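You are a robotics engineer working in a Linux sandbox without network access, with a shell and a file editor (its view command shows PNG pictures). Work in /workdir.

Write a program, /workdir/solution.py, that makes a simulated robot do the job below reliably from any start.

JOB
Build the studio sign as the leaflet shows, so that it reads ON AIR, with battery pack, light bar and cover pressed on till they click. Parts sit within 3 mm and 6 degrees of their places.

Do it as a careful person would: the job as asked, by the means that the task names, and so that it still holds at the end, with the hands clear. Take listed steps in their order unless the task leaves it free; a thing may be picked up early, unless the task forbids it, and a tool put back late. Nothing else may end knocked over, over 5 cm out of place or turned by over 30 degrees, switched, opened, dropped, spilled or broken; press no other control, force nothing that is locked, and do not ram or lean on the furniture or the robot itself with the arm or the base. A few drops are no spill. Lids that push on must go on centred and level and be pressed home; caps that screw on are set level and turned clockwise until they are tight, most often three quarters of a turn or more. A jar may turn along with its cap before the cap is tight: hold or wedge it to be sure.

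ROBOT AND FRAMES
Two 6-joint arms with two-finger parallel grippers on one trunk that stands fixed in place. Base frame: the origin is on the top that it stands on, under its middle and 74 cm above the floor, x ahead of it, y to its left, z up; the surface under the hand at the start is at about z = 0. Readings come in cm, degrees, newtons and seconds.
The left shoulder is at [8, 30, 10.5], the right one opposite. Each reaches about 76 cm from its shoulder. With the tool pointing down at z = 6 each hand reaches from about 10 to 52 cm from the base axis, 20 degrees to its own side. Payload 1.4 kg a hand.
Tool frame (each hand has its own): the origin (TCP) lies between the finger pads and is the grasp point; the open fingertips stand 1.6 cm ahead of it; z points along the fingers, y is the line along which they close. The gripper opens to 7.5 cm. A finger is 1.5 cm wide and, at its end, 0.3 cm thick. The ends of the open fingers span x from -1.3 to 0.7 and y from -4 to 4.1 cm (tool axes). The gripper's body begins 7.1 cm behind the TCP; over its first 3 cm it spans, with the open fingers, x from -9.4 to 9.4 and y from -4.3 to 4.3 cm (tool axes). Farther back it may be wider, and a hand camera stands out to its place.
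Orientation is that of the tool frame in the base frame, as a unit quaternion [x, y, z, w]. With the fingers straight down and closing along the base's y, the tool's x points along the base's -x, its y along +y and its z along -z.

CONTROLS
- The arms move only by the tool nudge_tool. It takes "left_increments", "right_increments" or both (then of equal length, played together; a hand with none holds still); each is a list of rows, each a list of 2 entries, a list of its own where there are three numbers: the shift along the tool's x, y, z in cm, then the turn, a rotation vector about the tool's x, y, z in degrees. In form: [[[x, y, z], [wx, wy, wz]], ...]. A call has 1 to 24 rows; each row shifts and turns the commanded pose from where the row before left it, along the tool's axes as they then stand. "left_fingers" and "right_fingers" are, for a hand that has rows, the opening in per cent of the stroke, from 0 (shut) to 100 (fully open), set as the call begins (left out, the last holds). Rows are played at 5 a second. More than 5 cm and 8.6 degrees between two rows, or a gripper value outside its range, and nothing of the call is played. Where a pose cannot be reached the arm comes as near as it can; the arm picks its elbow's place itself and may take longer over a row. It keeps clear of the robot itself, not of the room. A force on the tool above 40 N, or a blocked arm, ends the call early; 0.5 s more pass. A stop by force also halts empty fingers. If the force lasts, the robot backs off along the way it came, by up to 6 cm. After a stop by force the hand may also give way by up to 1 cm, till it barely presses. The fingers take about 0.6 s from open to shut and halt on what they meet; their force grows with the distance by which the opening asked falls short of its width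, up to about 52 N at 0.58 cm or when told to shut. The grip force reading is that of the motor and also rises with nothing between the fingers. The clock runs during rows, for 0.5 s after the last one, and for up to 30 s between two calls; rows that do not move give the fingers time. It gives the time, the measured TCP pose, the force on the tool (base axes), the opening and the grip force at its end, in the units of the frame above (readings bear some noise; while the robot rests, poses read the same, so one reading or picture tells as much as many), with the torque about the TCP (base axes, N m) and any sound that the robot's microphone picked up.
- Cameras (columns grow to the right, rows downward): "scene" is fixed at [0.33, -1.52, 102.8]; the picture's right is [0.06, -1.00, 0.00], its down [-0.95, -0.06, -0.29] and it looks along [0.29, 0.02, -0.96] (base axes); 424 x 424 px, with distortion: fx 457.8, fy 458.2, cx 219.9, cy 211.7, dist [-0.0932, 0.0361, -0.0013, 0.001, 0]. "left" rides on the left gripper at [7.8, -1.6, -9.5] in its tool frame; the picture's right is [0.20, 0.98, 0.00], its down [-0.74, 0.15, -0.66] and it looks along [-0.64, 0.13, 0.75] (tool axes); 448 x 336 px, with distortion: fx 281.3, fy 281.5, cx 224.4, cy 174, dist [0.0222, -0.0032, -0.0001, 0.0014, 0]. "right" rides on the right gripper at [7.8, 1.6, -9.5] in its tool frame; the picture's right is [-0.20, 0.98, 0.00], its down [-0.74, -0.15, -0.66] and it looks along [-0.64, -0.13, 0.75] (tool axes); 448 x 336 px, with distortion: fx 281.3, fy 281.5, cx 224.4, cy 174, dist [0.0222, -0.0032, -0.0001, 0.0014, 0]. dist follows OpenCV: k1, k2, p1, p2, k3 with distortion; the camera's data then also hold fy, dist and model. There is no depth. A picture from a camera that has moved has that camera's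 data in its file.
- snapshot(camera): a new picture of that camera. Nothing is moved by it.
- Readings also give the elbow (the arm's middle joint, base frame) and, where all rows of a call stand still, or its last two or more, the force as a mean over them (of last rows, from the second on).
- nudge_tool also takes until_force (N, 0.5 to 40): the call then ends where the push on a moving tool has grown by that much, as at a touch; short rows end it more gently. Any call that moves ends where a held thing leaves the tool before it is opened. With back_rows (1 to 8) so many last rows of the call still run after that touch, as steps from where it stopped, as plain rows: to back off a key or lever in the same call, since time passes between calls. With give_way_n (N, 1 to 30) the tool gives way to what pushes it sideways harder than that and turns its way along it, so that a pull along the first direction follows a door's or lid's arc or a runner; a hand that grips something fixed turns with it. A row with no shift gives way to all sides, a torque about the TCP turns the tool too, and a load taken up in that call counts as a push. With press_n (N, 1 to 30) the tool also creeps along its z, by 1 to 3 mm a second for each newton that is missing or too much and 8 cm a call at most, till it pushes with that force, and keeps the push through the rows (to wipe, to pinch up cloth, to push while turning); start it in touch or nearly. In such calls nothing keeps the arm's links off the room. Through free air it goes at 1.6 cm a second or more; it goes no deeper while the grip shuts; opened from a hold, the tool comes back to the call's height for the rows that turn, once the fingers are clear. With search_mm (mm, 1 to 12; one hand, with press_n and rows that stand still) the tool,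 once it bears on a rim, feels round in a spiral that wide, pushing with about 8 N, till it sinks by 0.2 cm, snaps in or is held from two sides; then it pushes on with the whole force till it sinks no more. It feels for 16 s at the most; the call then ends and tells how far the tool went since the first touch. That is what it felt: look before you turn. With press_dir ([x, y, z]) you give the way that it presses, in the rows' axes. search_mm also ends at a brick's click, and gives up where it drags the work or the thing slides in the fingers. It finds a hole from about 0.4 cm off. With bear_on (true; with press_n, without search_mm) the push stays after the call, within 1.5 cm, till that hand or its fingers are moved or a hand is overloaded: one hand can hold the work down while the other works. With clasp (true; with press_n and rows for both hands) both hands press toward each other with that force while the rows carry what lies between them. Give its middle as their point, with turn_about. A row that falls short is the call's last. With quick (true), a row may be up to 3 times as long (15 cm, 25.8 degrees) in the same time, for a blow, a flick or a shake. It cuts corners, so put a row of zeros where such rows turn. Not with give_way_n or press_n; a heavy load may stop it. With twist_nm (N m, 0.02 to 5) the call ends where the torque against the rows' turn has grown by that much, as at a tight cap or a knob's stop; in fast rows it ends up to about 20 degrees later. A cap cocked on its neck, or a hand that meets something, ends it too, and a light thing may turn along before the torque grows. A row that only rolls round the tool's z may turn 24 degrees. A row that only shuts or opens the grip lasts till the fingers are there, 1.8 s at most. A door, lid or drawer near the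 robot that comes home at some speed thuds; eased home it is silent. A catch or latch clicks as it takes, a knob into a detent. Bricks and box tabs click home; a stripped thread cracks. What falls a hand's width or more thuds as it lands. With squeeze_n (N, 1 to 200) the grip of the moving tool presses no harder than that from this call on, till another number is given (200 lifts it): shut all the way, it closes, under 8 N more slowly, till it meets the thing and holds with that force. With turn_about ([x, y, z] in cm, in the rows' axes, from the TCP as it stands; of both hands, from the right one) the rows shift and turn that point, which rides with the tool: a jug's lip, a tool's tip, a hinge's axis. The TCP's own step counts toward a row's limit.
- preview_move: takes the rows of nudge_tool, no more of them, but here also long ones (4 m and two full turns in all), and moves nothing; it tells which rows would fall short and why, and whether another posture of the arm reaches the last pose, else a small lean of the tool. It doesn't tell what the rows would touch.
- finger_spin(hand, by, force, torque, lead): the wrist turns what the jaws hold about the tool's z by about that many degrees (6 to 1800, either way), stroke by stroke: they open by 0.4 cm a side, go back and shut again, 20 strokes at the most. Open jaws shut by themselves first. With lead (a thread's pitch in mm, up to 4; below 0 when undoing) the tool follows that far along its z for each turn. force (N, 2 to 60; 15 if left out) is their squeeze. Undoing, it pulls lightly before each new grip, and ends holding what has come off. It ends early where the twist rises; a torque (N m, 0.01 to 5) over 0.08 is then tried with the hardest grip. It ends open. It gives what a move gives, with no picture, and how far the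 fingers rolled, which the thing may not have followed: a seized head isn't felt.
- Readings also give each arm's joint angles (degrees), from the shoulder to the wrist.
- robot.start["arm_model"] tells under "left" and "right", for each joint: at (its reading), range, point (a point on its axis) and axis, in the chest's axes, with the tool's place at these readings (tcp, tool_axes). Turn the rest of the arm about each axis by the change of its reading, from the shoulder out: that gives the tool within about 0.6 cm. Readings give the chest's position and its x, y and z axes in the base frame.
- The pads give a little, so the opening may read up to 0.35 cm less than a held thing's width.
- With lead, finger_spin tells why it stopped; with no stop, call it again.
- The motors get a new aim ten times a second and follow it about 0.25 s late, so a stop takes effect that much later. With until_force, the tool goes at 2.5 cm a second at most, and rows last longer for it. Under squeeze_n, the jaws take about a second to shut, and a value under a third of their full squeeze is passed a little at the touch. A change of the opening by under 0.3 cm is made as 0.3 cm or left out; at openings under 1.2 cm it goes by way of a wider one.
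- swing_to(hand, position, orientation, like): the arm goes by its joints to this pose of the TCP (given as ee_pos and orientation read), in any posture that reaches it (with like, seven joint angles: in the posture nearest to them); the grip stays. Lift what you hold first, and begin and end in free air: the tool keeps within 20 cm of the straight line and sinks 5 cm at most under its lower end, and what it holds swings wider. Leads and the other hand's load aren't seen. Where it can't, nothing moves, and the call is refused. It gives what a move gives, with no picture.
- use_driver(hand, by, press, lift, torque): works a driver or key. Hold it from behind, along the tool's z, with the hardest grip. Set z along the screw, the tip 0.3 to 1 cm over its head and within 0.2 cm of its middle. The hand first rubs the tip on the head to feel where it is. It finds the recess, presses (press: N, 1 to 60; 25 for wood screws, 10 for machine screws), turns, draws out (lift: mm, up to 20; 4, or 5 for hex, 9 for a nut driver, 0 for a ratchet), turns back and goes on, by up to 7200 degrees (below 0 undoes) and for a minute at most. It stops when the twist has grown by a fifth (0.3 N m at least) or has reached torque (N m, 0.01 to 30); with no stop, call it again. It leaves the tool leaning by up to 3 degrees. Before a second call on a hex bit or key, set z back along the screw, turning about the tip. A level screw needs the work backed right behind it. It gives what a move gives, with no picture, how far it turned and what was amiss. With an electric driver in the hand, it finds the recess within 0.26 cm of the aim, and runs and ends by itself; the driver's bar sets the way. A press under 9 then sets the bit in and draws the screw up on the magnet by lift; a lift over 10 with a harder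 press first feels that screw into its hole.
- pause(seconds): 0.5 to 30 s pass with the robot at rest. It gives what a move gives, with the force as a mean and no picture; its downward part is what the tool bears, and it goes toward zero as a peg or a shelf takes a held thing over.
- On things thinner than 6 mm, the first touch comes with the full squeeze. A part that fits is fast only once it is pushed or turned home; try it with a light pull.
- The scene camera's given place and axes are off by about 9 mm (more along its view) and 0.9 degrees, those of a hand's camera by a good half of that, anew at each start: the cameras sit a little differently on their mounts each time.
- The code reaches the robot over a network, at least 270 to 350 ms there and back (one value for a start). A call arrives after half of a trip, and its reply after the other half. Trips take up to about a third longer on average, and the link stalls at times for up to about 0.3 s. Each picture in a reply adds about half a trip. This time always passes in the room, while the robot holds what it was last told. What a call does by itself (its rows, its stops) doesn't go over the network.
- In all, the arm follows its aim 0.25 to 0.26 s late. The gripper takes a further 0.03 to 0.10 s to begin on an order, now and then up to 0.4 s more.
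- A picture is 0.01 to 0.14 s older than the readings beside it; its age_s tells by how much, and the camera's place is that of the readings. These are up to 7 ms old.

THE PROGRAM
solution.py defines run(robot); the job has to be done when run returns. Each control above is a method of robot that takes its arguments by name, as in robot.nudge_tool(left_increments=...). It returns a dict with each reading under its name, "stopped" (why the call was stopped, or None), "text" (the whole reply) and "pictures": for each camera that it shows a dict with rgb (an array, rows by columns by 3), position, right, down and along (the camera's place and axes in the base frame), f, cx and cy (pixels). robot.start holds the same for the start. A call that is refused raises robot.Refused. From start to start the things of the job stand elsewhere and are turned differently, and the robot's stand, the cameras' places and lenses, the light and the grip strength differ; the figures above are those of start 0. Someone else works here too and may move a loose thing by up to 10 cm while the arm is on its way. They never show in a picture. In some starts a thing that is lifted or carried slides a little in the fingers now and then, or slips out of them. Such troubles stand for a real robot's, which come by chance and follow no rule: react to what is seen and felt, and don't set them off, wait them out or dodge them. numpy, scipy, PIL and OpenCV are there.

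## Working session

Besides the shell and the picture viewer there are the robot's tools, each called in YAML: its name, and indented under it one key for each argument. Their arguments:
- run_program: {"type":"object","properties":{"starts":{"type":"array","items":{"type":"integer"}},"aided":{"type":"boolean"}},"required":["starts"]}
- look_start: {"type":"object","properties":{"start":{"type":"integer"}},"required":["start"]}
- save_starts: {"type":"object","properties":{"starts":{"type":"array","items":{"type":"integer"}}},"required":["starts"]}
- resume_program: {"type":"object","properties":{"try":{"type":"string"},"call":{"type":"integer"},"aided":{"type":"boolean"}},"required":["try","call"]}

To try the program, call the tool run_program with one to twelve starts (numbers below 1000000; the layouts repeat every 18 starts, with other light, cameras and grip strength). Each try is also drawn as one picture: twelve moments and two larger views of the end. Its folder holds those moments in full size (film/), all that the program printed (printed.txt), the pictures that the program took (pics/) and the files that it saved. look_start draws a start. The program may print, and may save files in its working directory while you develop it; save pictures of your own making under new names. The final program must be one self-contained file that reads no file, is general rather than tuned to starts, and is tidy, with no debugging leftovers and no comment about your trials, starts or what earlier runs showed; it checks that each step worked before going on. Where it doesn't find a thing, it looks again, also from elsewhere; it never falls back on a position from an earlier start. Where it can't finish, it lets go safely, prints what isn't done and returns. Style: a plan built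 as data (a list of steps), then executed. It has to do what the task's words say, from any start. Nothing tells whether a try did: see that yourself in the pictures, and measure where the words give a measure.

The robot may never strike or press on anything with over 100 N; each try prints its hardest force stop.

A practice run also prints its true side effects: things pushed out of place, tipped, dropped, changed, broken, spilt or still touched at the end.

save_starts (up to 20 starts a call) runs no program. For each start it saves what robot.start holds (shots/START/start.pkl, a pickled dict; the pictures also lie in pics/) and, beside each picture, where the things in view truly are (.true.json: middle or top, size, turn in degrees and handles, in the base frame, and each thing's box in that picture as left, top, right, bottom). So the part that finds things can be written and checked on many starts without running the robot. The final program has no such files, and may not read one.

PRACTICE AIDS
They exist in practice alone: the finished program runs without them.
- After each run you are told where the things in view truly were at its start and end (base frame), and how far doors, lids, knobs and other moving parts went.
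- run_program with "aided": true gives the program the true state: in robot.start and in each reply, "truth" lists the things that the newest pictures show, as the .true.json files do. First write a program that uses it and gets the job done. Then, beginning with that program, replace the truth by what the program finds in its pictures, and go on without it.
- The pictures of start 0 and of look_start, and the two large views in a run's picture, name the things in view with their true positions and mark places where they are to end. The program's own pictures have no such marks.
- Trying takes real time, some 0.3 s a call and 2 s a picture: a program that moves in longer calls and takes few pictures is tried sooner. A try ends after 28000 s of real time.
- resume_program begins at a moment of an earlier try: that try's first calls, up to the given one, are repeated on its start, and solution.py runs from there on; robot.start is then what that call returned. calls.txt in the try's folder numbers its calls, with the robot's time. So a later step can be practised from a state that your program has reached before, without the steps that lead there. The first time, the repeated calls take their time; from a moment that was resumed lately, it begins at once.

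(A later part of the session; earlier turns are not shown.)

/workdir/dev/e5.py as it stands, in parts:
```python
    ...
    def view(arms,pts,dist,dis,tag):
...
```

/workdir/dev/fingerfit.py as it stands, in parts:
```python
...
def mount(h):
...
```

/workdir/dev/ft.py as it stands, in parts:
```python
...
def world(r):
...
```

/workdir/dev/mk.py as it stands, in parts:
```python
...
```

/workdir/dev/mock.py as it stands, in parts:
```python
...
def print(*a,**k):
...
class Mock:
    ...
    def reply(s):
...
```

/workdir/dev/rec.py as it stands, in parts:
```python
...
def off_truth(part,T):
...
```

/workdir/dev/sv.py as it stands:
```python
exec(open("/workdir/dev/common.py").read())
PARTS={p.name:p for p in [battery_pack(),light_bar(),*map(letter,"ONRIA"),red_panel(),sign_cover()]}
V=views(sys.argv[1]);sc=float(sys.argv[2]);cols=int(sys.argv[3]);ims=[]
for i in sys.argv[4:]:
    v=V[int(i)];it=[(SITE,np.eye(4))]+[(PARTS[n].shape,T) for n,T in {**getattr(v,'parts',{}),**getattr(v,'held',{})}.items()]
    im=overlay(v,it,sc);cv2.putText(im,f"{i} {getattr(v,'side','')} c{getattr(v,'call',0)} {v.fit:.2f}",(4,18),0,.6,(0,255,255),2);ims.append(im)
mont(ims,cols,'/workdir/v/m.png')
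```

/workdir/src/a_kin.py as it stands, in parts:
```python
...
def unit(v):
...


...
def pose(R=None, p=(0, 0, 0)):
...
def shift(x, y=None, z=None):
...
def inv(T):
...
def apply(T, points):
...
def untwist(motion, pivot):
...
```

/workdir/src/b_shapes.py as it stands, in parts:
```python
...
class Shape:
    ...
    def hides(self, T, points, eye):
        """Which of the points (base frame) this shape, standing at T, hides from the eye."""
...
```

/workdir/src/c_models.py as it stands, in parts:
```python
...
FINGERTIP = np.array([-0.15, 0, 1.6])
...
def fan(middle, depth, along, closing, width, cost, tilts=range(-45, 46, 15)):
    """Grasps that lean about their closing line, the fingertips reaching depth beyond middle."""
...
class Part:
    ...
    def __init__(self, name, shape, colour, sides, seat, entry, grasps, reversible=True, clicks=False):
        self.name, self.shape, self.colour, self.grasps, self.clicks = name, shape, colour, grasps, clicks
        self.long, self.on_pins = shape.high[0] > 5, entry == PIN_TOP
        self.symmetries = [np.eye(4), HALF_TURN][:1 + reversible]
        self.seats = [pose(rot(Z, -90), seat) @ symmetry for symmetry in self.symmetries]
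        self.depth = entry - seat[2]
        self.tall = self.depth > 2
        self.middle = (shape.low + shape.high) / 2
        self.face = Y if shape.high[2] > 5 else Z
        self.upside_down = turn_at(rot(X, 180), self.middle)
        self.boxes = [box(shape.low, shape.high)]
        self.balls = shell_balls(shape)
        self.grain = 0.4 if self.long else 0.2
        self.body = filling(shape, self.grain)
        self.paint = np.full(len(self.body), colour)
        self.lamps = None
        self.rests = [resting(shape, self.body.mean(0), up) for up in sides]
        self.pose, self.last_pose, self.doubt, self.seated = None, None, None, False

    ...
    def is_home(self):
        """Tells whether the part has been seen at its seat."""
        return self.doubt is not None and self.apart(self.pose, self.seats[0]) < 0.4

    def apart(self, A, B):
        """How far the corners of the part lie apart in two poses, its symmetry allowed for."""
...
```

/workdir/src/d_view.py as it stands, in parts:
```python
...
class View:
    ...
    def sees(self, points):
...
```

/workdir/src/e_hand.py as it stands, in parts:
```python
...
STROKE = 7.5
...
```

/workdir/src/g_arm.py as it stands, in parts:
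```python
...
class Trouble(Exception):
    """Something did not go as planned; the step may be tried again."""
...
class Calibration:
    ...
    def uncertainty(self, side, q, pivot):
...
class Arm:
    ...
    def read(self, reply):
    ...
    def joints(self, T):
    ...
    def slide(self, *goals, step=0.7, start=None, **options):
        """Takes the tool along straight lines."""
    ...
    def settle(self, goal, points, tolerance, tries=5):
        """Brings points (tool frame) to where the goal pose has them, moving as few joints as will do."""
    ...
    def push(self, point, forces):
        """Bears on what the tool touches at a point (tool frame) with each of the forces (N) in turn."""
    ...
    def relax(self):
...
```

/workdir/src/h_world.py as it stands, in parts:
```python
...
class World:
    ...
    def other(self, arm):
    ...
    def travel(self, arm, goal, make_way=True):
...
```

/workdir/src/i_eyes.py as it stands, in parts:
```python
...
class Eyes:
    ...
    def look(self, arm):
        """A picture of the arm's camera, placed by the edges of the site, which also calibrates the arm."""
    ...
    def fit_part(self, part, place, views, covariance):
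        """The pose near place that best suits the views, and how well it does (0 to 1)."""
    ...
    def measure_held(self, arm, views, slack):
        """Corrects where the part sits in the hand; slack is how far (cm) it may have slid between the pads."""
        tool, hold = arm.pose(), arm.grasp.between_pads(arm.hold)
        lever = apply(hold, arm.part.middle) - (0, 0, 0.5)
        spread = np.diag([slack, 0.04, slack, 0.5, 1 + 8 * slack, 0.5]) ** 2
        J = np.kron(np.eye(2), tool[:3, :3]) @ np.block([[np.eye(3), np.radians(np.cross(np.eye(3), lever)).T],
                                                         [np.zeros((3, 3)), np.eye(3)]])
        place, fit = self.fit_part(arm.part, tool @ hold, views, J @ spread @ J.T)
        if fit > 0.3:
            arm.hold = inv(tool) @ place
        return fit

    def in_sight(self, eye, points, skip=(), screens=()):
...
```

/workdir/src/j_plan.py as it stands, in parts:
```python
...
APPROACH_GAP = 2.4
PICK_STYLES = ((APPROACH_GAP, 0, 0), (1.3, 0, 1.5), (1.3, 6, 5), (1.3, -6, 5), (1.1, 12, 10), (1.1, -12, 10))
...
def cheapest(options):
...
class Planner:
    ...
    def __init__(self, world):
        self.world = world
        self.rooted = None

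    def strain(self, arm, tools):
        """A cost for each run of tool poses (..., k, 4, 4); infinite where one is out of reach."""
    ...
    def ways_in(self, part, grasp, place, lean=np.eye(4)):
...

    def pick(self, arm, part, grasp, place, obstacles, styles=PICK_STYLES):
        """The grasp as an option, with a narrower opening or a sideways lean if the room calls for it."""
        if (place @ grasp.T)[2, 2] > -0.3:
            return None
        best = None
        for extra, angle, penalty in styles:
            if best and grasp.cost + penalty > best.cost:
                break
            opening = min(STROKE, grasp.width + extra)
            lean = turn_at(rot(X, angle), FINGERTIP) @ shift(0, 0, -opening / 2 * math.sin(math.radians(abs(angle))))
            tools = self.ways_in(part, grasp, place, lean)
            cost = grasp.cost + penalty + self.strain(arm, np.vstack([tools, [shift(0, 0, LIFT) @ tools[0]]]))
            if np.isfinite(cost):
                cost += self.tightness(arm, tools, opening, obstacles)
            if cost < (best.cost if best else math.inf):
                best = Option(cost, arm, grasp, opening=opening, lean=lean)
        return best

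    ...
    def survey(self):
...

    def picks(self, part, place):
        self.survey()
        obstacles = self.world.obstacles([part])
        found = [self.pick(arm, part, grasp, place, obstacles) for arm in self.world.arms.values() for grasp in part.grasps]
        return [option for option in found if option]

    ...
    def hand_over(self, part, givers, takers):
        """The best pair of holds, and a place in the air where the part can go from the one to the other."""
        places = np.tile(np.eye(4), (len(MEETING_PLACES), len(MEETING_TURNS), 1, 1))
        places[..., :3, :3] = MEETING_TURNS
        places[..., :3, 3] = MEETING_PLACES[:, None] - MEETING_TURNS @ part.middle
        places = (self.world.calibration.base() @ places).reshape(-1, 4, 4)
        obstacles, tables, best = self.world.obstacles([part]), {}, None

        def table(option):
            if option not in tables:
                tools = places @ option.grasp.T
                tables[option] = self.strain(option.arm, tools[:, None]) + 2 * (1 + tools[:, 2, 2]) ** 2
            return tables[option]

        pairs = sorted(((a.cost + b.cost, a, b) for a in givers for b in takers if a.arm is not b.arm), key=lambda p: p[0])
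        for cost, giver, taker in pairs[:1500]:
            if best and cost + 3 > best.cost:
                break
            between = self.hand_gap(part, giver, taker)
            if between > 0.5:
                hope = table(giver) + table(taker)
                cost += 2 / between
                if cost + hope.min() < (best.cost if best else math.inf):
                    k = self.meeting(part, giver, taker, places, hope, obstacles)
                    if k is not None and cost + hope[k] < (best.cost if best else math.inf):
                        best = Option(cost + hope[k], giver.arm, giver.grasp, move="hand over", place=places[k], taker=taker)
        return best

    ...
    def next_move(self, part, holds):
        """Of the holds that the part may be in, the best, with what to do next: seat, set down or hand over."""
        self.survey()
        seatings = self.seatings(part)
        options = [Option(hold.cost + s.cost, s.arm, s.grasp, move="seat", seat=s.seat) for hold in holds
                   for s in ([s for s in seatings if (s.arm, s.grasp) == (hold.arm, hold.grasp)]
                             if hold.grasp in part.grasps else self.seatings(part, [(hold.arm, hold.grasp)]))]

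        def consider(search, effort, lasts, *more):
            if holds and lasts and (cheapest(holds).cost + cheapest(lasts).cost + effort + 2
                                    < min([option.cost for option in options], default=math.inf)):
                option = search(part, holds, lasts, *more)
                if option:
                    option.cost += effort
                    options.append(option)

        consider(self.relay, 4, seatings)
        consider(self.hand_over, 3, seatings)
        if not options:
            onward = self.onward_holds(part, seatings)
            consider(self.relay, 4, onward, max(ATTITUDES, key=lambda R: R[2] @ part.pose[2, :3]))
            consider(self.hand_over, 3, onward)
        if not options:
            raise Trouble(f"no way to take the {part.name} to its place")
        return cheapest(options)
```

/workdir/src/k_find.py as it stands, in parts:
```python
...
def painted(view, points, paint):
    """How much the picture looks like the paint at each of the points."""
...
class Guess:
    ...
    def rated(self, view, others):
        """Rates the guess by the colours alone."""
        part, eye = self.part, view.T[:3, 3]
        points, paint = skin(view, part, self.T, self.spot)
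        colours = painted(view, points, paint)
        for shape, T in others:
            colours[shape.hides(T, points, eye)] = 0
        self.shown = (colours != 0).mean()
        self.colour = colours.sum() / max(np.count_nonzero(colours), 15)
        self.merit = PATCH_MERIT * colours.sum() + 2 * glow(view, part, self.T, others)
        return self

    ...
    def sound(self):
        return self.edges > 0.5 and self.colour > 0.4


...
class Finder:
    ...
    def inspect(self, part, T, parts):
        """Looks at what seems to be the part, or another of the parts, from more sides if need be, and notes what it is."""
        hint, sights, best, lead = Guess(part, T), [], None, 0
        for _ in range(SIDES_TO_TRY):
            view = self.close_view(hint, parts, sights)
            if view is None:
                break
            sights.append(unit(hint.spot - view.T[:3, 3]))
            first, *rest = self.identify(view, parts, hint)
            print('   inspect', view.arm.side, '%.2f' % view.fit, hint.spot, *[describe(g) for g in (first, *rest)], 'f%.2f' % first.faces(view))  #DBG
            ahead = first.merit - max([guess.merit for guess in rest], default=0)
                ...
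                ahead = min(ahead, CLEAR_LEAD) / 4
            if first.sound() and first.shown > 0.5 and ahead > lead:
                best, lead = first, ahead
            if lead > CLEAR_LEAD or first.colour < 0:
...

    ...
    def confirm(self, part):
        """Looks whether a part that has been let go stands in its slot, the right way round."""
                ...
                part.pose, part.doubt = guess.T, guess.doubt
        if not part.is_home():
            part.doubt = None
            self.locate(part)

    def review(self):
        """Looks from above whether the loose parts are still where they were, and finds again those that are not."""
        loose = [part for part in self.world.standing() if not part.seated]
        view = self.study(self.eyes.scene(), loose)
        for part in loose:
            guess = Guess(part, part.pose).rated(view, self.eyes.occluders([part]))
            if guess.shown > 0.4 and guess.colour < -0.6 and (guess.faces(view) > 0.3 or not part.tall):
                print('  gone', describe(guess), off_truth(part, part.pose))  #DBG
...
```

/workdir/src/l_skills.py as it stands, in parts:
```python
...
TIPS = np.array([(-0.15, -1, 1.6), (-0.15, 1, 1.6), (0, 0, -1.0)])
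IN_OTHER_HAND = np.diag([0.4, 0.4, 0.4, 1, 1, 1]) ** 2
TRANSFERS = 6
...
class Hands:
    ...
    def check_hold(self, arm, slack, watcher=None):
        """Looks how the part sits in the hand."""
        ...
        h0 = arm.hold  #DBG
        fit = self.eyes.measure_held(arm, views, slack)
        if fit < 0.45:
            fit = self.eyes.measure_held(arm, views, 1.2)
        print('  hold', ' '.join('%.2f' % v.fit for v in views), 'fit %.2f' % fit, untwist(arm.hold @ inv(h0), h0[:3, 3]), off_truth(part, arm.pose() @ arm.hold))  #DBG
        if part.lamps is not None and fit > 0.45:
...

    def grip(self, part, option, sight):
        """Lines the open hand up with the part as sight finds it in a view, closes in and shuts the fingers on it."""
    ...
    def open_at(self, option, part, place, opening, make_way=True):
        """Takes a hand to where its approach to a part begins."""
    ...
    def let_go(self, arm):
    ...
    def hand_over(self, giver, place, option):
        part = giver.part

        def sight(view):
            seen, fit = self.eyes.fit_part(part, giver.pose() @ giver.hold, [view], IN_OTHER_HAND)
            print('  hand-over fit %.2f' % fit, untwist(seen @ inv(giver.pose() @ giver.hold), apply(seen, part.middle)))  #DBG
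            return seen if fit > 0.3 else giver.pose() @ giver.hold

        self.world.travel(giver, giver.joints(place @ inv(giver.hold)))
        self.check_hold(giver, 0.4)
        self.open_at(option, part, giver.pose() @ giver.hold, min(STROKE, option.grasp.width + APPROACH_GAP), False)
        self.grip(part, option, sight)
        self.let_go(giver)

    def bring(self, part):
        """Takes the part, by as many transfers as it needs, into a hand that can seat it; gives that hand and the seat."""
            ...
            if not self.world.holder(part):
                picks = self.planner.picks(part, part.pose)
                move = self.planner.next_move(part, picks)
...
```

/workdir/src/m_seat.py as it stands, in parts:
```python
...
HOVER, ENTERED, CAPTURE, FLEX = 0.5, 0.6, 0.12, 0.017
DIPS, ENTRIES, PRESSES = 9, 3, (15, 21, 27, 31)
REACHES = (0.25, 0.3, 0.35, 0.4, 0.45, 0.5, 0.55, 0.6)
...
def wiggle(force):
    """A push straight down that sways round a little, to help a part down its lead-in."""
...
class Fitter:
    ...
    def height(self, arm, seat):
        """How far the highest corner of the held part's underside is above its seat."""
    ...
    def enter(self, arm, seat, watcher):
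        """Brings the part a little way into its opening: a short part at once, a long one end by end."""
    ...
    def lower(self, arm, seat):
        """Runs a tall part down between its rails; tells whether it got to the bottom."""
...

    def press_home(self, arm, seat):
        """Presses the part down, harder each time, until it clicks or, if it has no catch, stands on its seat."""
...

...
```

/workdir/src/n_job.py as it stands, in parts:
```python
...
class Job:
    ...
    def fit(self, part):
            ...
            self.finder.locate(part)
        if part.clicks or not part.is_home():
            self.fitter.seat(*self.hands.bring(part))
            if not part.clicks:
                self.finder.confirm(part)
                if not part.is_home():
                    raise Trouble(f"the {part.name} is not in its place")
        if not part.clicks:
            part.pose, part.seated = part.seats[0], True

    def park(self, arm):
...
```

View /workdir/v/m.png

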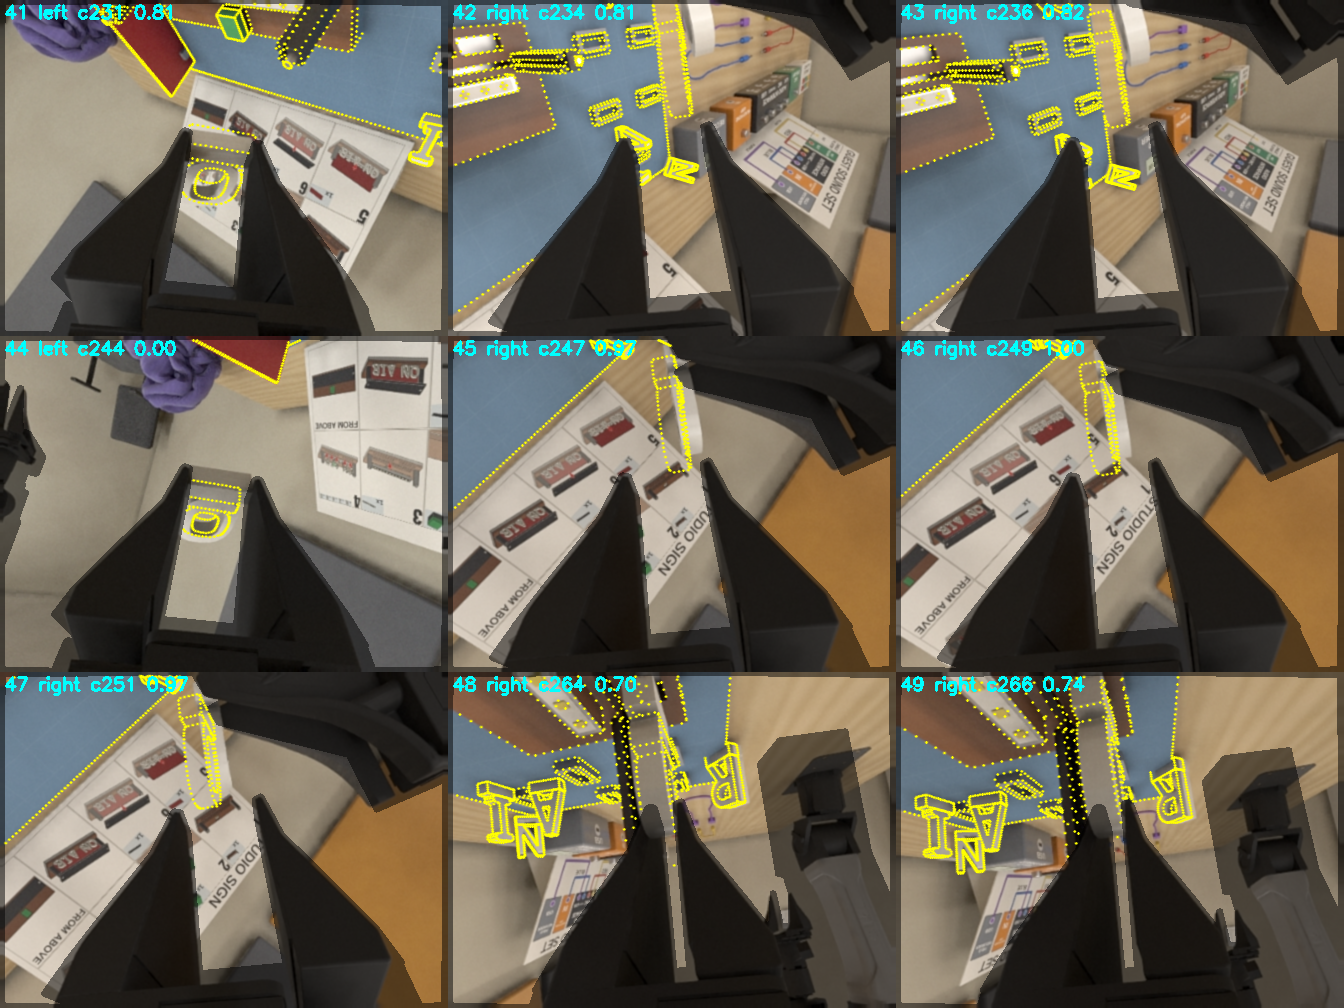

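```bash
cd /workdir && cp -r src src_bak_0830 && python3 - <<'E'
import re
def sub(f,a,b):
    s=open('src/'+f).read(); assert s.count(a)==1,(f,a,s.count(a)); open('src/'+f,'w').write(s.replace(a,b))
# finder
sub('k_find.py','''        colours = painted(view, points, paint)
        for shape, T in others:
            colours[shape.hides(T, points, eye)] = 0
        self.shown = (colours != 0).mean()
''','''        shown = view.sees(points) & ~np.any([shape.hides(T, points, eye) for shape, T in others], 0)
        colours, self.shown = painted(view, points, paint) * shown, shown.mean()
''')
sub('k_find.py','''        return self.edges > 0.5 and self.colour > 0.4
''','''        return self.edges > 0.35 and self.colour > 0.25 and self.edges + self.colour / 3 > 0.66
''')
sub('k_find.py',"first.shown > 0.5","first.shown > 0.4")
# eyes
sub('i_eyes.py','''        """Corrects where the part sits in the hand; slack is how far (cm) it may have slid between the pads."""''',
'''        """Where the part sits in the hand, and how well that suits the views; slack is how far (cm) it may have slid."""''')
sub('i_eyes.py','''        if fit > 0.3:
            arm.hold = inv(tool) @ place
        return fit
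''','''        return inv(tool) @ place, fit
''')
# skills
sub('l_skills.py','''        fit = self.eyes.measure_held(arm, views, slack)
        if fit < 0.45:
            fit = self.eyes.measure_held(arm, views, 1.2)
''','''        hold, fit = self.eyes.measure_held(arm, views, slack)
        if fit < 0.55:
            wider = self.eyes.measure_held(arm, views, 1.2)
            print('  narrow %.2f wide %.2f' % (fit, wider[1]))  #DBG
            if wider[1] > max(0.5, fit + 0.15):
                hold, fit = wider
        if fit > 0.38:
            arm.hold = hold
''')
sub('l_skills.py','''        part = giver.part

        def sight(view):
            seen, fit = self.eyes.fit_part(part, giver.pose() @ giver.hold, [view], IN_OTHER_HAND)
            print('  hand-over fit %.2f' % fit, untwist(seen @ inv(giver.pose() @ giver.hold), apply(seen, part.middle)))  #DBG
            return seen if fit > 0.3 else giver.pose() @ giver.hold

        self.world.travel(giver, giver.joints(place @ inv(giver.hold)))
        self.check_hold(giver, 0.4)
        self.open_at(option, part, giver.pose() @ giver.hold, min(STROKE, option.grasp.width + APPROACH_GAP), False)
        self.grip(part, option, sight)
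        self.let_go(giver)
''','''        part, sightings = giver.part, []

        def sight(view):
            expected, doubt = (sightings[-1], IN_OTHER_HAND / 4) if sightings else (giver.pose() @ giver.hold, IN_OTHER_HAND)
            doubt = doubt + sum(self.world.calibration.uncertainty(arm.side, arm.q, apply(expected, part.middle))
                                for arm in (giver, option.arm))
            seen, fit = self.eyes.fit_part(part, expected, [view], doubt)
            print('  hand-over %.2f fit %.2f' % (view.fit, fit), untwist(seen @ inv(expected), apply(seen, part.middle)), off_truth(part, seen))  #DBG
            if fit > 0.45:
                sightings.append(seen)
            if not sightings:
                raise Trouble(f"the {part.name} is not clearly seen in the {giver.side} hand")
            return sightings[-1]

        self.planner.shunned.append(place)
        self.world.travel(giver, giver.joints(place @ inv(giver.hold)))
        self.check_hold(giver, 0.4)
        self.open_at(option, part, giver.pose() @ giver.hold, min(STROKE, option.grasp.width + APPROACH_GAP), False)
        self.grip(part, option, sight)
        self.planner.shunned.clear()
        self.let_go(giver)
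''')
sub('l_skills.py',"IN_OTHER_HAND = np.diag([0.4, 0.4, 0.4, 1, 1, 1]) ** 2","IN_OTHER_HAND = np.diag([0.5, 0.5, 0.5, 1.5, 1.5, 1.5]) ** 2")
# planner
sub('j_plan.py','''        self.rooted = None
''','''        self.rooted, self.shunned = None, []
''')
sub('j_plan.py','''        """The best pair of holds, and a place in the air where the part can go from the one to the other."""''',
'''        """The best pair of holds, and a place in the air where the part can go from the one to the other.

        The cameras should look down there, away from the leaflet and the wall, which are as white as the letters.
        """''')
sub('j_plan.py','''        def table(option):
            if option not in tables:
                tools = places @ option.grasp.T
                tables[option] = self.strain(option.arm, tools[:, None]) + 2 * (1 + tools[:, 2, 2]) ** 2
            return tables[option]
''','''        dislike = sum(6 * (np.einsum("nij,ij", places[:, :3, :3], old[:3, :3]) > 2.4) for old in self.shunned)

        def table(option):
            if option not in tables:
                tools = places @ option.grasp.T
                sight = tools[:, :3, :3] @ unit(FINGERTIP + Z - option.arm.mount[:3, 3])
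                tables[option] = (self.strain(option.arm, tools[:, None]) + (1 + tools[:, 2, 2]) ** 2
                                  + 4 * np.maximum(0, sight @ unit(X + Z) + 0.35))
            return tables[option]
''')
sub('j_plan.py',"hope = table(giver) + table(taker)","hope = table(giver) + table(taker) + dislike")
sub('j_plan.py','''        consider(self.relay, 4, seatings)
        consider(self.hand_over, 3, seatings)
''','''        consider(self.relay, 4, seatings * (not part.tall))
        consider(self.hand_over, 3, seatings)
''')
# models
sub('c_models.py','''        return self.doubt is not None and self.apart(self.pose, self.seats[0]) < 0.4
''','''        return self.doubt is not None and self.apart(self.pose, self.seats[0]) < (0.55 if self.clicks else 0.4)
''')
sub('c_models.py','''        """Tells whether the part has been seen at its seat."""''','''        """Tells whether the part has been seen at its seat or, if it has a catch, standing on that."""''')
sub('c_models.py','''        self.lamps = None
''','''        self.lamps = None
        self.pokes = fan(shape.high[2] * Z, 0, -Z, Y, 0, 0, (-15, 0, 15)) + fan(shape.high[2] * Z, 0, -Z, Y, 0, 3, (-30, 30, 45))
''')
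# fitter
sub('m_seat.py',"DIPS, ENTRIES, PRESSES = 9, 3, (15, 21, 27, 31)","DIPS, ENTRIES = 8, 3\nPRESSES, POKES = (15, 21, 26), (20, 27, 33)")
s=open('src/m_seat.py').read()
i=s.index('    def press_home(self')
s=s[:i]+'''    def press(self, arm, point, forces):
        """Presses down with a point (tool frame), harder each time, until there is a click."""
        for force in forces:
            if not arm.clicked:
                arm.push(point, [-Z * force * share for share in (0.7, 0.9, 1, 1)])
                print('   press', force, arm.clicked, apply(arm.pose(), point), arm.reply[arm.side + '_force'])  #DBG
                if arm.hitch:
                    break
        arm.relax()

    def press_home(self, arm, seat, watcher):
        """Presses the held part down; tells whether it clicked or is seen to stand at the bottom of its opening."""
        part = arm.part
        if part.clicks:
            self.press(arm, arm.hold[:3, 3], PRESSES)
        else:
            for force in (5, 9):
                arm.push(arm.hold[:3, 3], wiggle(force))
                print('   seat push', force, '%.2f' % self.height(arm, seat))  #DBG
                if arm.hitch or self.height(arm, seat) < 0.2:
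                    break
            arm.relax()
        if not arm.clicked:
            self.hands.check_hold(arm, 0.25, watcher)
            print('   height %.2f' % self.height(arm, seat), 'apart %.2f' % part.apart(arm.pose() @ arm.hold, seat), off_truth(part, seat))  #DBG
        return arm.clicked or self.height(arm, seat) < 0.55 + 0.2 * part.tall

    def insert(self, arm, seat, watcher):
        """One go at putting the held part in; tells whether it may be let go."""
        try:
            entered = self.enter(arm, seat, watcher) or arm.clicked
            print('  entered', entered, arm.reply['t'], off_truth(arm.part, seat))  #DBG
            return entered and (not arm.part.tall or self.lower(arm, seat)) and self.press_home(arm, seat, watcher)
        except Trouble as trouble:
            print('  in insert:', trouble)  #DBG
            if arm.part is None:
                raise trouble
            return arm.clicked

    def seat(self, arm, seat):
        """Seats the held part and lets go of it. One that will not go in is lifted clear, and its grasp falls from favour."""
        part, watcher = arm.part, None
        self.world.travel(arm, arm.joints(shift(0, 0, part.depth + 2.5) @ seat @ inv(arm.hold)))
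        arm.clicked = False
        for attempt in range(ENTRIES):
            if watcher is None and (attempt or part.tall or part.on_pins):
                watcher = self.hands.watcher(arm, seat)
            self.hands.check_hold(arm, 0.5, watcher)
            if self.insert(arm, seat, watcher):
                part.seated = part.clicks and arm.clicked
                self.hands.let_go(arm)
                part.pose = seat
                return
            arm.slide(shift(0, 0, part.depth + 1.8 - self.height(arm, seat)) @ arm.pose(), step=0.4)
        arm.grasp.cost += 7 * (not part.tall)
        raise Trouble(f"the {part.name} did not go into its place")

    def poke(self, part):
        """Presses a part that stands on its catch with the shut fingertips until it clicks."""
        planner, seat = self.hands.planner, part.seats[0]
        option = cheapest(planner.picks(part, seat, part.pokes, [(0, 0, 0)]))
        if option is None:
            raise Trouble(f"no hand can press on the {part.name}")
        arm, tools = option.arm, planner.ways_in(part, option.grasp, shift(0, 0, 0.2) @ seat)
        option.grasp.cost += 2
        self.hands.open_at(option, part, seat, 0)
        arm.slide(tools[2])
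        self.hands.eyes.look(arm)
        arm.slide(tools[1], step=0.35)
        arm.settle(tools[1], FINGERTIP[None], 0.15, 2)
        arm.clicked = False
        arm.slide(shift(0, 0, -0.2) @ tools[0], step=0.25, touching=True)
        print('  poke', arm.side, option.grasp.T[:3, 2], off_truth(part, seat))  #DBG
        self.press(arm, apply(inv(option.grasp.T), part.shape.high[2] * Z), POKES)
        part.seated, part.doubt = arm.clicked, None
        arm.slide(tools[-1])
        if not part.seated:
            raise Trouble(f"the {part.name} did not click")
'''
open('src/m_seat.py','w').write(s)
sub('j_plan.py','''    def picks(self, part, place):
        self.survey()
        obstacles = self.world.obstacles([part])
        found = [self.pick(arm, part, grasp, place, obstacles) for arm in self.world.arms.values() for grasp in part.grasps]
''','''    def picks(self, part, place, grasps, styles=PICK_STYLES):
        self.survey()
        obstacles = self.world.obstacles([part])
        found = [self.pick(arm, part, grasp, place, obstacles, styles) for arm in self.world.arms.values() for grasp in grasps]
''')
sub('j_plan.py',"def pick(self, arm, part, grasp, place, obstacles, styles=PICK_STYLES):","def pick(self, arm, part, grasp, place, obstacles, styles):")
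sub('l_skills.py',"self.planner.picks(part, part.pose)","self.planner.picks(part, part.pose, part.grasps)")
sub('n_job.py','''        if part.clicks or not part.is_home():
            self.fitter.seat(*self.hands.bring(part))
            if not part.clicks:
                self.finder.confirm(part)
                if not part.is_home():
                    raise Trouble(f"the {part.name} is not in its place")
        if not part.clicks:
            part.pose, part.seated = part.seats[0], True
''','''        if not part.is_home():
            self.fitter.seat(*self.hands.bring(part))
            if part.seated:
                return
            self.finder.confirm(part)
            if not part.is_home():
                raise Trouble(f"the {part.name} is not in its place")
        if part.clicks:
            self.fitter.poke(part)
        part.pose, part.seated = part.seats[0], True
''')
E
python3 dev/mk.py "" runs/029_start16/cp_0103.pkl
```

```text
calls [('runs/029_start16/cp_0103.pkl', 103)]
```

resume_program:
  try: "029_start16"
  call: 103
  aided: true

```text
start 16: the program ran to its end; ended at 1950 s after 751 calls; force stops 0; side effects: none; picture: runs/030_start16/film.png
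truly, at the start (base frame, cm): o-shaped letter middle [22.7, 13.2, 3.5], turned 149.0 degrees; n-shaped letter middle [39.7, 29.3, 3.5], turned -129.0 degrees; a-shaped letter middle [45.6, 18.4, 3.5], turned 81.0 degrees; i-shaped letter middle [36.3, 21.8, 3.5], turned 25.0 degrees; red panel middle [35.5, -22.3, 4.9], turned 0.0 degrees; light bar middle [46.1, 2.6, 1.3], turned 81.0 degrees; battery pack middle [43.1, -12.1, 2.0], turned -132.0 degrees; sign cover middle [35.5, -33.5, 1.9], turned 0.0 degrees; field recorder middle [48.0, 38.5, 3.1], turned -90.0 degrees; purple t-shirt middle [36.3, -51.2, 4.4], its own corners (two of the hem, then the upper outer ends) [[35.5, -41.8, 0.3], [38.1, -52.2, 0.2], [23.4, -43.1, 1.2], [42.2, -44.3, 0.1]], the middle of its top edge [33.1, -62.2, 0.5], 12% lying open; blue lead middle [33.4, 49.5, 0.3]; headphone amp middle [48.0, 51.5, 3.7], turned -90.0 degrees; purple lead middle [25.5, 49.5, 0.3]; blue work board middle [35.5, -4.0, 1.3], turned -90.0 degrees; sign plinth middle [29.1, -4.0, 6.1], turned -90.0 degrees; studio sign leaflet middle [61.0, -4.0, 13.3], turned -90.0 degrees
truly, at the end (base frame, cm): o-shaped letter middle [25.4, 4.7, 5.1], turned 90.0 degrees; n-shaped letter middle [25.5, 0.9, 5.1], turned -90.0 degrees; a-shaped letter middle [25.4, -5.1, 5.1], turned 90.0 degrees; i-shaped letter middle [25.4, -8.9, 5.1], turned -90.0 degrees; r-shaped letter middle [25.4, -12.7, 5.1], turned -91.0 degrees; red panel middle [27.1, -3.9, 6.5], turned 90.0 degrees; battery pack middle [32.1, -4.0, 3.6], turned -90.0 degrees; sign cover middle [27.2, -4.0, 11.3], turned 90.0 degrees; purple lead middle [25.5, 49.5, 0.3]; purple t-shirt middle [36.3, -51.2, 4.4], its own corners (two of the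 hem, then the upper outer ends) [[35.5, -41.8, 0.3], [38.1, -52.2, 0.2], [23.4, -43.1, 1.2], [42.2, -44.3, 0.1]], the middle of its top edge [33.1, -62.2, 0.5], 12% lying open; blue lead middle [33.4, 49.5, 0.3]; headphone amp middle [48.0, 51.5, 3.7], turned -90.0 degrees
fit light bar: the right arm was stopped on its way: out of reach
fit light bar: the right arm was stopped on its way: out of reach
fit light bar: the right arm was stopped on its way: out of reach
fit light bar: the right arm was stopped on its way: out of reach
fit light bar: the right arm was stopped on its way: out of reach
fit light bar: the right arm was stopped on its way: out of reach
fit light bar: the right arm was stopped on its way: out of reach
The sign is built.
```

```bash
cd /workdir && cut -c1-260 runs/030_start16/log.txt | grep -v "  push\|     dip\|    rub" | head -120
```

```text
v-01 == fit light bar call 103 t 241.8 cpu 1
v-01  move right seat 5.8 [ 0.26  0.   -0.97] 241.8
v-01   seat at call 103
v000   hold 0.89 fit 0.85 [-0.04 -0.01 -0.05 -0.24 -0.19 -0.31] truth[ 0.03 -0.05  0.03] y-90 t1
v000   glow 1.0
v001   hold 0.89 fit 0.86 [ 0.03  0.01 -0.05  0.04  0.08  0.06] truth[-0.04 -0.08  0.06] y-91 t3
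v001   glow 1.0
v001   entered True 275.9 truth[0.02 0.1  0.1 ] y-90 t1
v001    press 15 False [-6.7   0.17  2.29] [0.6, -1.7, 18.3]
v001    press 21 False [-6.81  0.05  2.11] [-0.3, -1.0, 24.0]
v001    press 26 False [-6.93 -0.06  1.78] [2.7, 0.2, 28.9]
v002   hold 0.85 fit 0.89 [ 0.    0.    0.03  0.1  -0.62  0.04] truth[0.   0.01 0.04] y-90 t0
v002   glow 1.0
v002    height 0.12 apart 0.15 truth[0.02 0.1  0.1 ] y-90 t0
v003   confirm right 0.78 | bar up[-0. -0.  1.] m17.8 e0.93 c-0.28 s1.00 [-0.    0.03  0.14  0.04  0.14  0.2 ] apart 0.16 truth[0.02 0.1  0.1 ] y-90 t0
v004    inspect right 0.79 [-6.71  0.    3.3 ] | bar up[-0. -0.  1.] m17.6 e0.93 c-0.34 s1.00 | bar up[-0.01  0.   -1.  ] m11.9 e0.94 c-0.26 s1.00 f1.00
v007    inspect right 0.74 [-6.71  0.    3.3 ] | bar up[-0.  0.  1.] m18.0 e0.93 c-0.24 s1.00 | bar up[-0.02  0.04 -1.  ] m9.0 e0.96 c-0.33 s1.00 f1.00
v033     ! 189  ['right hand out of reach, approached as far as the arm can: row 11 (row 11: the arm would meet the other arm; short by 2.3 cm and 2.0 degrees)']
v033 fit light bar: the right arm was stopped on its way: out of reach
v033 == fit light bar call 189 t 433.9 cpu 17
v037    inspect right 0.77 [-6.71  0.    3.3 ] | bar up[-0. -0.  1.] m18.3 e0.94 c-0.09 s1.00 | bar up[-0.01  0.   -1.  ] m11.1 e0.94 c-0.27 s1.00 f1.00
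v063     ! 246  ['right hand out of reach, approached as far as the arm can: row 11 (row 11: the arm would meet the other arm; short by 2.2 cm and 2.0 degrees)']
v063 fit light bar: the right arm was stopped on its way: out of reach
v063 == fit light bar call 246 t 568.0 cpu 29
v067    inspect right 0.77 [-6.71  0.    3.3 ] | bar up[0. 0. 1.] m18.1 e0.93 c-0.14 s1.00 | bar up[ 0.02  0.   -1.  ] m11.2 e0.88 c-0.55 s1.00 f1.00
v093     ! 303  ['right hand out of reach, approached as far as the arm can: row 11 (row 11: the arm would meet the other arm; short by 2.4 cm and 2.0 degrees)']
v093 fit light bar: the right arm was stopped on its way: out of reach
v093 == fit light bar call 303 t 702.6 cpu 41
v097    inspect right 0.77 [-6.71  0.    3.3 ] | bar up[-0. -0.  1.] m18.3 e0.94 c-0.09 s1.00 | bar up[ 0.02  0.03 -1.  ] m8.1 e0.92 c-0.67 s1.00 f1.00
v123     ! 360  ['right hand out of reach, approached as far as the arm can: row 11 (row 11: the arm would meet the other arm; short by 2.3 cm and 2.0 degrees)']
v123 fit light bar: the right arm was stopped on its way: out of reach
v123 == fit light bar call 360 t 837.6 cpu 53
v127    inspect right 0.76 [-6.71  0.    3.3 ] | bar up[0. 0. 1.] m18.3 e0.94 c-0.16 s1.00 | bar up[ 0.02  0.04 -1.  ] m8.0 e0.91 c-0.64 s1.00 f1.00
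v153     ! 417  ['right hand out of reach, approached as far as the arm can: row 11 (row 11: the arm would meet the other arm; short by 2.3 cm and 2.0 degrees)']
v153 fit light bar: the right arm was stopped on its way: out of reach
v153 == fit light bar call 417 t 971.4 cpu 65
v157    inspect right 0.78 [-6.71  0.    3.3 ] | bar up[-0. -0.  1.] m18.0 e0.94 c-0.27 s1.00 | bar up[ 0.02  0.01 -1.  ] m11.3 e0.88 c-0.50 s1.00 f1.00
v183     ! 474  ['right hand out of reach, approached as far as the arm can: row 11 (row 11: the arm would meet the other arm; short by 2.2 cm and 2.0 degrees)']
v183 fit light bar: the right arm was stopped on its way: out of reach
v183 == fit light bar call 474 t 1104.8 cpu 76
v187    inspect right 0.76 [-6.71  0.    3.3 ] | bar up[0. 0. 1.] m18.2 e0.93 c-0.09 s1.00 | bar up[ 0.01 -0.   -1.  ] m10.7 e0.86 c-0.55 s1.00 f1.00
v213     ! 531  ['right hand out of reach, approached as far as the arm can: row 11 (row 11: the arm would meet the other arm; short by 2.6 cm and 2.0 degrees)']
v213 fit light bar: the right arm was stopped on its way: out of reach
v213 == fit light bar call 531 t 1237.9 cpu 86
v217    inspect right 0.77 [-6.71  0.    3.3 ] | bar up[-0. -0.  1.] m18.4 e0.93 c0.00 s1.00 | bar up[-0.01  0.01 -1.  ] m11.2 e0.95 c-0.21 s1.00 f1.00
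v218    inspect right 0.72 [-6.71  0.    3.3 ] | bar up[ 0.   -0.04  1.  ] m17.5 e0.86 c0.60 s0.86 | bar up[ 0.03 -0.03  1.  ] m16.8 e0.79 c0.36 s0.87 f0.68
v219    inspect right 0.64 [-6.74  0.02  3.37] | bar up[-0.   -0.05  1.  ] m17.4 e0.89 c-0.12 s1.00 | bar up[0.   0.01 1.  ] m6.2 e0.51 c-0.32 s1.00 f0.79
v219   found light bar truth[0.04 0.08 0.03] y-90 t0
v220   poke right [ 0.  0. -1.] truth[0.02 0.   0.1 ] y-90 t0
v220    press 20 False [-6.77  0.    4.53] [-0.4, -0.3, 21.6]
v220     ! 553  ['heard: snap']
v220    press 27 True [-6.93 -0.2   4.13] [-0.8, -0.4, 28.2]
v220 == fit letter O call 555 t 1299.8 cpu 91
v221  pick left set down 9.8 1.15 [-0.26  0.   -0.97] 1231.3
v222    sight 0.77 | O up[-0.  0.  1.] m15.0 e0.72 c1.00 s1.00 [-0.04  0.    0.02 -0.5   0.19  0.06] truth[ 0.08 -0.03 -0.06] y149 t0
v222   closed 1.15 1.02 [-0.08 -0.05  0.04  0.16 -0.14  0.27]
v222  move left set down 8.6 [-0.26  0.   -0.97] 1323.0
v223   hold 0.74 fit 0.74 [-0.1   0.02  0.05 -0.11 -1.03  0.03] truth[-0.07 -0.04  0.01] y161 t1
v223   down [ 0.    0.03  0.01 -0.06 -0.12  0.19]
v223  pick left seat 3.6 1.15 [ 0.  0. -1.] 1335.8
v224    sight 0.72 | O up[-0.01  0.    1.  ] m13.4 e0.74 c0.97 s1.00 [-0.08 -0.04  0.08 -0.33 -0.35  0.68] truth[ 0.08  0.04 -0.07] y161 t0
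v224   closed 1.15 1.02 [ 0.07 -0.05  0.18  0.15  0.1  -0.07]
v224  move left seat 2.4 [ 0.  0. -1.] 1347.7
v224   seat at call 578
v225   hold 0.80 fit 0.73 [ 0.09  0.02 -0.01  0.01 -0.78  0.24] truth[ 0.01 -0.01 -0.15] y90 t0
v226   hold 0.80 fit 0.74 [ 0.   -0.   -0.    0.02 -0.01  0.01] truth[ 0.07 -0.01 -0.1 ] y90 t1
v226   entered True 1358.5 truth[0.02 0.   0.21] y90 t1
v226    seat push 5 0.19
v227   hold 0.81 fit 0.78 [ 0.03  0.02  0.04 -0.25  1.11 -0.2 ] truth[-0.01  0.02 -0.12] y90 t1
v227    height 0.17 apart 0.19 truth[0.02 0.   0.01] y90 t1
v228   confirm left 0.75 | O up[-0.   -0.02  1.  ] m10.8 e0.78 c0.98 s0.88 [  0.04   0.01   0.1   -1.42   0.24 179.82] apart 0.12 truth[0.02 0.   0.01] y90 t0
v228 == fit letter N call 591 t None cpu 96
v229  pick left set down 9.3 1.15 [-0.5   0.   -0.87] 1373.0
v230    sight 0.82 | N up[-0. -0.  1.] m9.2 e0.69 c1.00 s1.00 [-0.15 -0.08  0.09  0.15  0.48  4.03] truth[ 0.14  0.05 -0.15] y-129 t0
v230   closed 1.15 1.02 [-0.04 -0.02  0.13  0.41  0.48  0.72]
v230  move left set down 8.1 [-0.5   0.   -0.87] 1390.9
v231   hold 0.97 fit 0.68 [-0.17  0.02  0.23 -0.4  -0.33 -0.21] truth[-0.02  0.05 -0.1 ] y-178 t1
v231   down [-0.05 -0.06  0.1  -0.14 -0.19 -0.11]
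v231  pick right seat 2.9 1.15 [-0.5   0.   -0.87] 1309.6
v232    sight 0.98 | N up[0.01 0.   1.  ] m15.2 e0.65 c0.97 s0.96 [-0.04 -0.15  0.08 -0.03  0.54  0.43] truth[ 0.04  0.15 -0.07] y-180 t0
v233    sight 0.99 | N up[0.01 0.   1.  ] m14.9 e0.66 c0.92 s0.96 [ 0.03 -0.02 -0.02 -0.05  0.31  0.02] truth[ 0.02  0.17 -0.04] y-180 t0
v233   closed 1.15 1.02 [-0.13 -0.03  0.03  2.35 -2.33 -1.95]
v233  move right seat 2.0 [-0.5   0.   -0.87] 1434.8
v233   seat at call 620
v234   hold 0.77 fit 0.69 [-0.32 -0.04 -0.09  0.22 -0.72 -0.13] truth[ 0.05 -0.03 -0.06] y-91 t0
v235   hold 0.79 fit 0.66 [-0.01  0.01  0.02 -0.15  0.14 -0.06] truth[-0.01 -0.05  0.  ] y-90 t1
v235   entered True 1446.4 truth[0.02 0.   0.32] y-90 t0
v235    seat push 5 0.13
v236   hold 0.75 fit 0.75 [ 0.15  0.05 -0.11 -0.21  0.54  0.25] truth[ 0.01  0.12 -0.05] y-90 t0
v236    height 0.08 apart 0.17 truth[0.02 0.   0.01] y-90 t0
v237   confirm right 0.77 | N up[ 0.   -0.01  1.  ] m12.6 e0.84 c1.00 s0.89 | N up[0.   0.01 1.  ] m5.2 e0.55 c0.53 s0.89 [-0.05 -0.05  0.1  -0.12  0.52  0.33] apart 0.13 truth[0.12 0.   0.01] y-90 t0
v237 == fit letter R call 633 t None cpu 101
v238  pick left set down 8.8 1.15 [ 0.26  0.   -0.97] 1413.4
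v239    sight 0.67 | R up[0.01 0.   1.  ] m12.8 e0.77 c0.69 s1.00 [-0.   -0.16 -0.07 -0.7   0.08 -0.4 ] truth[-0.01  0.13  0.05] y-44 t0
v239   closed 1.15 1.06 [-0.02 -0.03  0.05 -0.03 -0.32 -0.13]
v239  move left set down 7.8 [ 0.26  0.   -0.97] 1478.3
v240   hold 0.76 fit 0.76 [ 0.11  0.03 -0.04  0.19  0.15  0.57] truth[ 0.14 -0.03 -0.06] y-80 t2
v240   down [-0.08 -0.14  0.16 -0.34  0.04 -0.23]
v240  pick right seat 2.8 1.15 [ 0.  0. -1.] 1485.0
v241    sight 0.76 | R up[ 0.01 -0.01  1.  ] m15.5 e0.69 c0.99 s1.00 [-0.03 -0.19  0.12 -0.92  0.4   0.1 ] truth[ 0.13  0.09 -0.11] y-80 t0
v241   closed 1.15 1.06 [ 0.02  0.14  0.07 -0.51 -0.03 -0.22]
v241  move right seat 1.6 [ 0.  0. -1.] 1527.9
v241   seat at call 660
v242   hold 0.76 fit 0.62 [-0.06 -0.03 -0.14  0.19  0.32 -0.08] truth[0.02 0.04 0.04] y-90 t2
v243   hold 0.76 fit 0.68 [-0.   -0.01 -0.01  0.01 -0.14  0.05] truth[ 0.06 -0.03  0.03] y-90 t1
v243   entered True 1537.7 truth[0.02 0.   0.32] y-90 t2
v243    seat push 5 0.11
v244   hold 0.74 fit 0.62 [ 0.    0.   -0.01  0.   -0.11 -0.02] truth[-0.01  0.03 -0.03] y-90 t1
v244    height 0.04 apart 0.07 truth[0.02 0.   0.01] y-90 t1
v245   confirm right 0.77 | R up[0.   0.01 1.  ] m9.3 e0.74 c1.00 s0.93 | R up[-0.03  0.03  1.  ] m0.3 e0.37 c0.37 s0.87 [-0.01  0.01  0.16 -0.14 -0.34  0.03] apart 0.18 truth[0.02 0.   0.01] y-90 t0
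v245 == fit letter I call 673 t None cpu 105
v246  pick left seat 3.4 1.15 [-0.26  0.   -0.97] 1511.9
v247    sight 0.77 | I up[-0.01  0.    1.  ] m13.8 e0.69 c1.00 s1.00 [0.01 0.03 0.04 0.36 0.02 0.75] truth[-0.   -0.   -0.08] y25 t0
v247   closed 1.15 0.99 [-0.05  0.04  0.1   0.07 -0.14  1.92]
v247  move left seat 2.6 [-0.26  0.   -0.97] 1569.2
v247   seat at call 682
v248   hold 0.82 fit 0.65 [-0.03 -0.01 -0.17  0.01 -3.69 -0.18] truth[ 0.08 -0.24 -0.27] y-88 t2
v249   hold 0.88 fit 0.60 [ 0.   -0.    0.    0.05  0.17  0.06] truth[ 0.04 -0.13 -0.23] y-90 t4
v249   entered False 1647.1 truth[ 0.02 -0.1   0.52] y-90 t3
v251   hold 0.83 0.69 fit 0.66 [-0.01  0.03  0.21  0.02  3.73  0.09] truth[ 0.03  0.03 -0.08] y-90 t4
```

```bash
cd /workdir && export OMP_NUM_THREADS=1 OPENBLAS_NUM_THREADS=1; cut -c1-200 runs/030_start16/log.txt | grep -v "  push\|     dip\|    rub" | tail -n +120; grep "^\[18[5-9]\|^\[19[01]" runs/030_start16/moves.txt | cut -c1-220; python3 dev/sv.py 030_start16 1 3 3 218 219 249 250 251
```

```text
v251   hold 0.83 0.69 fit 0.66 [-0.01  0.03  0.21  0.02  3.73  0.09] truth[ 0.03  0.03 -0.08] y-90 t4
v253   hold 0.88 0.69 fit 0.65 [ 0.02 -0.02 -0.03  0.2   0.12  0.24] truth[ 0.08  0.05 -0.02] y-90 t0
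v253   entered True 1678.1 truth[0.02 0.   0.22] y-90 t0
v253    seat push 5 -0.08
v255   hold 0.84 0.69 fit 0.60 [ 0.01 -0.03 -0.05 -0.09 -0.2  -0.16] truth[ 0.1   0.05 -0.09] y-90 t0
v255    height 0.11 apart 0.14 truth[0.02 0.1  0.02] y-90 t0
v256   confirm left 0.79 | I up[ 0. -0.  1.] m8.9 e0.74 c1.00 s0.82 [  0.     0.04   0.08  -0.23  -0.07 179.85] apart 0.09 truth[0.02 0.1  0.02] y-90 t0
v256 == fit letter A call 735 t None cpu 122
v257  pick left seat 4.9 1.15 [ 0.26  0.   -0.97] 1708.8
v258    sight 0.81 | A up[0.   0.03 1.  ] m11.5 e0.82 c0.97 s1.00 [ 0.08 -0.1  -0.1  -0.23 -1.21  5.71] truth[-0.14  0.16  0.07] y81 t0
v258   closed 1.15 1.02 [-0.03 -0.07 -0.24  0.29  0.38  0.3 ]
v258  move left seat 2.0 [ 0.26  0.   -0.97] 1727.0
v258   seat at call 745
v259   hold 0.80 fit 0.76 [-0.07  0.04 -0.15 -0.05 -0.72  0.23] truth[0.05 0.06 0.04] y90 t1
v260   hold 0.84 fit 0.79 [ 0.   -0.   -0.01  0.05 -0.06  0.01] truth[ 0.01  0.09 -0.05] y91 t1
v260   entered True 1738.0 truth[0.02 0.   0.42] y91 t1
v260    seat push 5 -0.02
v261   hold 0.81 fit 0.64 [ 0.16 -0.05 -0.1   0.26  0.69 -0.19] truth[ 0.07 -0.02 -0.08] y90 t1
v261    height 0.12 apart 0.19 truth[0.02 0.1  0.01] y90 t1
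v262   confirm left 0.79 | A up[0.   0.01 1.  ] m7.2 e0.75 c0.79 s0.92 [ 0.04  0.05  0.07 -0.06 -0.66  0.29] apart 0.10 truth[0.02 0.1  0.01] y90 t0
v262 == fit red panel call 758 t None cpu 124
v263  pick right seat 3.8 0.4 [ 0.5   0.   -0.87] 1703.5
v264    sight 0.95 | panel up[-0.   -0.07  1.  ] m10.2 e0.66 c0.56 s0.37 [-0.03  0.09 -0.05 -0.44  0.18 -0.54] truth[ 0.02 -0.03  0.01] y0 t3
v265    sight 0.91 | panel up[-0.   -0.07  1.  ] m10.1 e0.64 c0.61 s0.39 [ 0.02  0.01 -0.02 -0.07 -0.    0.16] truth[-0.   -0.04  0.03] y0 t3
v265   closed 0.4 0.32 [ 0.01 -0.06  0.08  0.51  0.02  0.54]
v265  move right seat 2.6 [ 0.5   0.   -0.87] 1780.2
v265   seat at call 771
v267   hold 0.77 0.71 fit 0.73 [-0.21 -0.04 -0.06 -0.63 -0.45 -0.22] truth[ 0.03 -0.02 -0.07] y90 t1
v269   hold 0.78 0.72 fit 0.72 [ 0.06 -0.03  0.08  1.14 -0.17 -0.36] truth[ 0.06  0.11 -0.1 ] y90 t4
v269   entered True 1826.3 truth[ 0.12 -0.2   7.35] y90 t2
v269    lower 5.5 5.61
v269    lower 3 3.22
v269    lower 1.5 1.76
v269    lower -0.3 0.29
v269    seat push 5 0.22
v269    seat push 9 0.07
v271   hold 0.81 0.67 fit 0.60 [-0.19  0.06 -0.23 -0.89 -1.08  0.23] truth[-0.    0.04 -0.23] y90 t1
v271    height 0.63 apart 0.67 truth[0.02 0.1  0.05] y90 t1
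v272   confirm left 0.77 | panel up[-0.  0.  1.] m24.0 e0.53 c0.86 s0.66 [  -0.01   -0.01   -0.07   -0.21   -0.24 -179.91] apart 0.10 truth[0.02 0.1  0.05] y90 t0
v272 == fit cover call 810 t None cpu 130
v273  pick right seat 3.0 5.4 [ 0.26  0.   -0.97] 1856.7
v274    sight 1.00 | cover up[-0.  0.  1.] m33.2 e0.98 c0.99 s0.40 [ 0.14  0.04 -0.02 -0.06  0.36 -0.22] truth[-0.08 -0.01  0.02] y0 t0
v275    sight 0.99 | cover up[-0.  0.  1.] m32.2 e0.96 c1.00 s0.38 [ 0.09 -0.   -0.01 -0.12  0.15 -0.02] truth[-0.16 -0.    0.03] y0 t0
v275   closed 5.4 5.34 [-0.    0.02  0.06 -0.41 -0.01  1.17]
v275  move right seat 1.8 [ 0.26  0.   -0.97] 1880.6
v275   seat at call 821
v277   hold 1.00 0.74 fit 0.86 [ 0.14 -0.   -0.19 -0.64 -0.19 -0.67] truth[ 0.   -0.01 -0.02] y91 t1
v279   hold 0.99 0.72 fit 0.86 [ 0.02  0.   -0.02 -0.05 -0.03  0.01] truth[ 0.02 -0.02 -0.09] y91 t2
v279   entered True 1928.4 truth[0.02 0.   0.23] y90 t1
v279    press 15 False [-8.32  0.   10.96] [1.2, 2.1, 14.8]
v279     ! 848  ['heard: snap']
v279    press 21 True [-8.38 -0.02 10.73] [3.5, 2.4, 20.7]
v279 == park left arm call 851 t 1938.0 cpu 133
v279 == park right arm call 852 t 1943.2 cpu 133
v279 The sign is built.
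v279 end call 854 t 1950.3 cpu 133
[187, 'left', 13, 0, [-56.108, -18.749, 112.801, 79.279, 54.634, 67.535], [-80.0, -18.0, 96.0, 78.0, 90.0, 0.0], [-80.115, -17.691, 95.703, 79.097, 89.635, 0.148], [-1.0, -1.0, 1.0, -1.0, -1.0, -1.0], [-1.0, 1.0, -1.0, -
[189, 'right', 27, 0, [-28.092, 3.884, 94.347, 64.874, 55.626, 88.393], [75.334, 35.706, 68.124, 31.256, 65.587, 112.251], [69.838, 33.876, 68.045, 34.569, 64.968, 110.737], [1.0, 1.0, -1.0, -1.0, -1.0, 1.0], [0.0, 0.0, 
```

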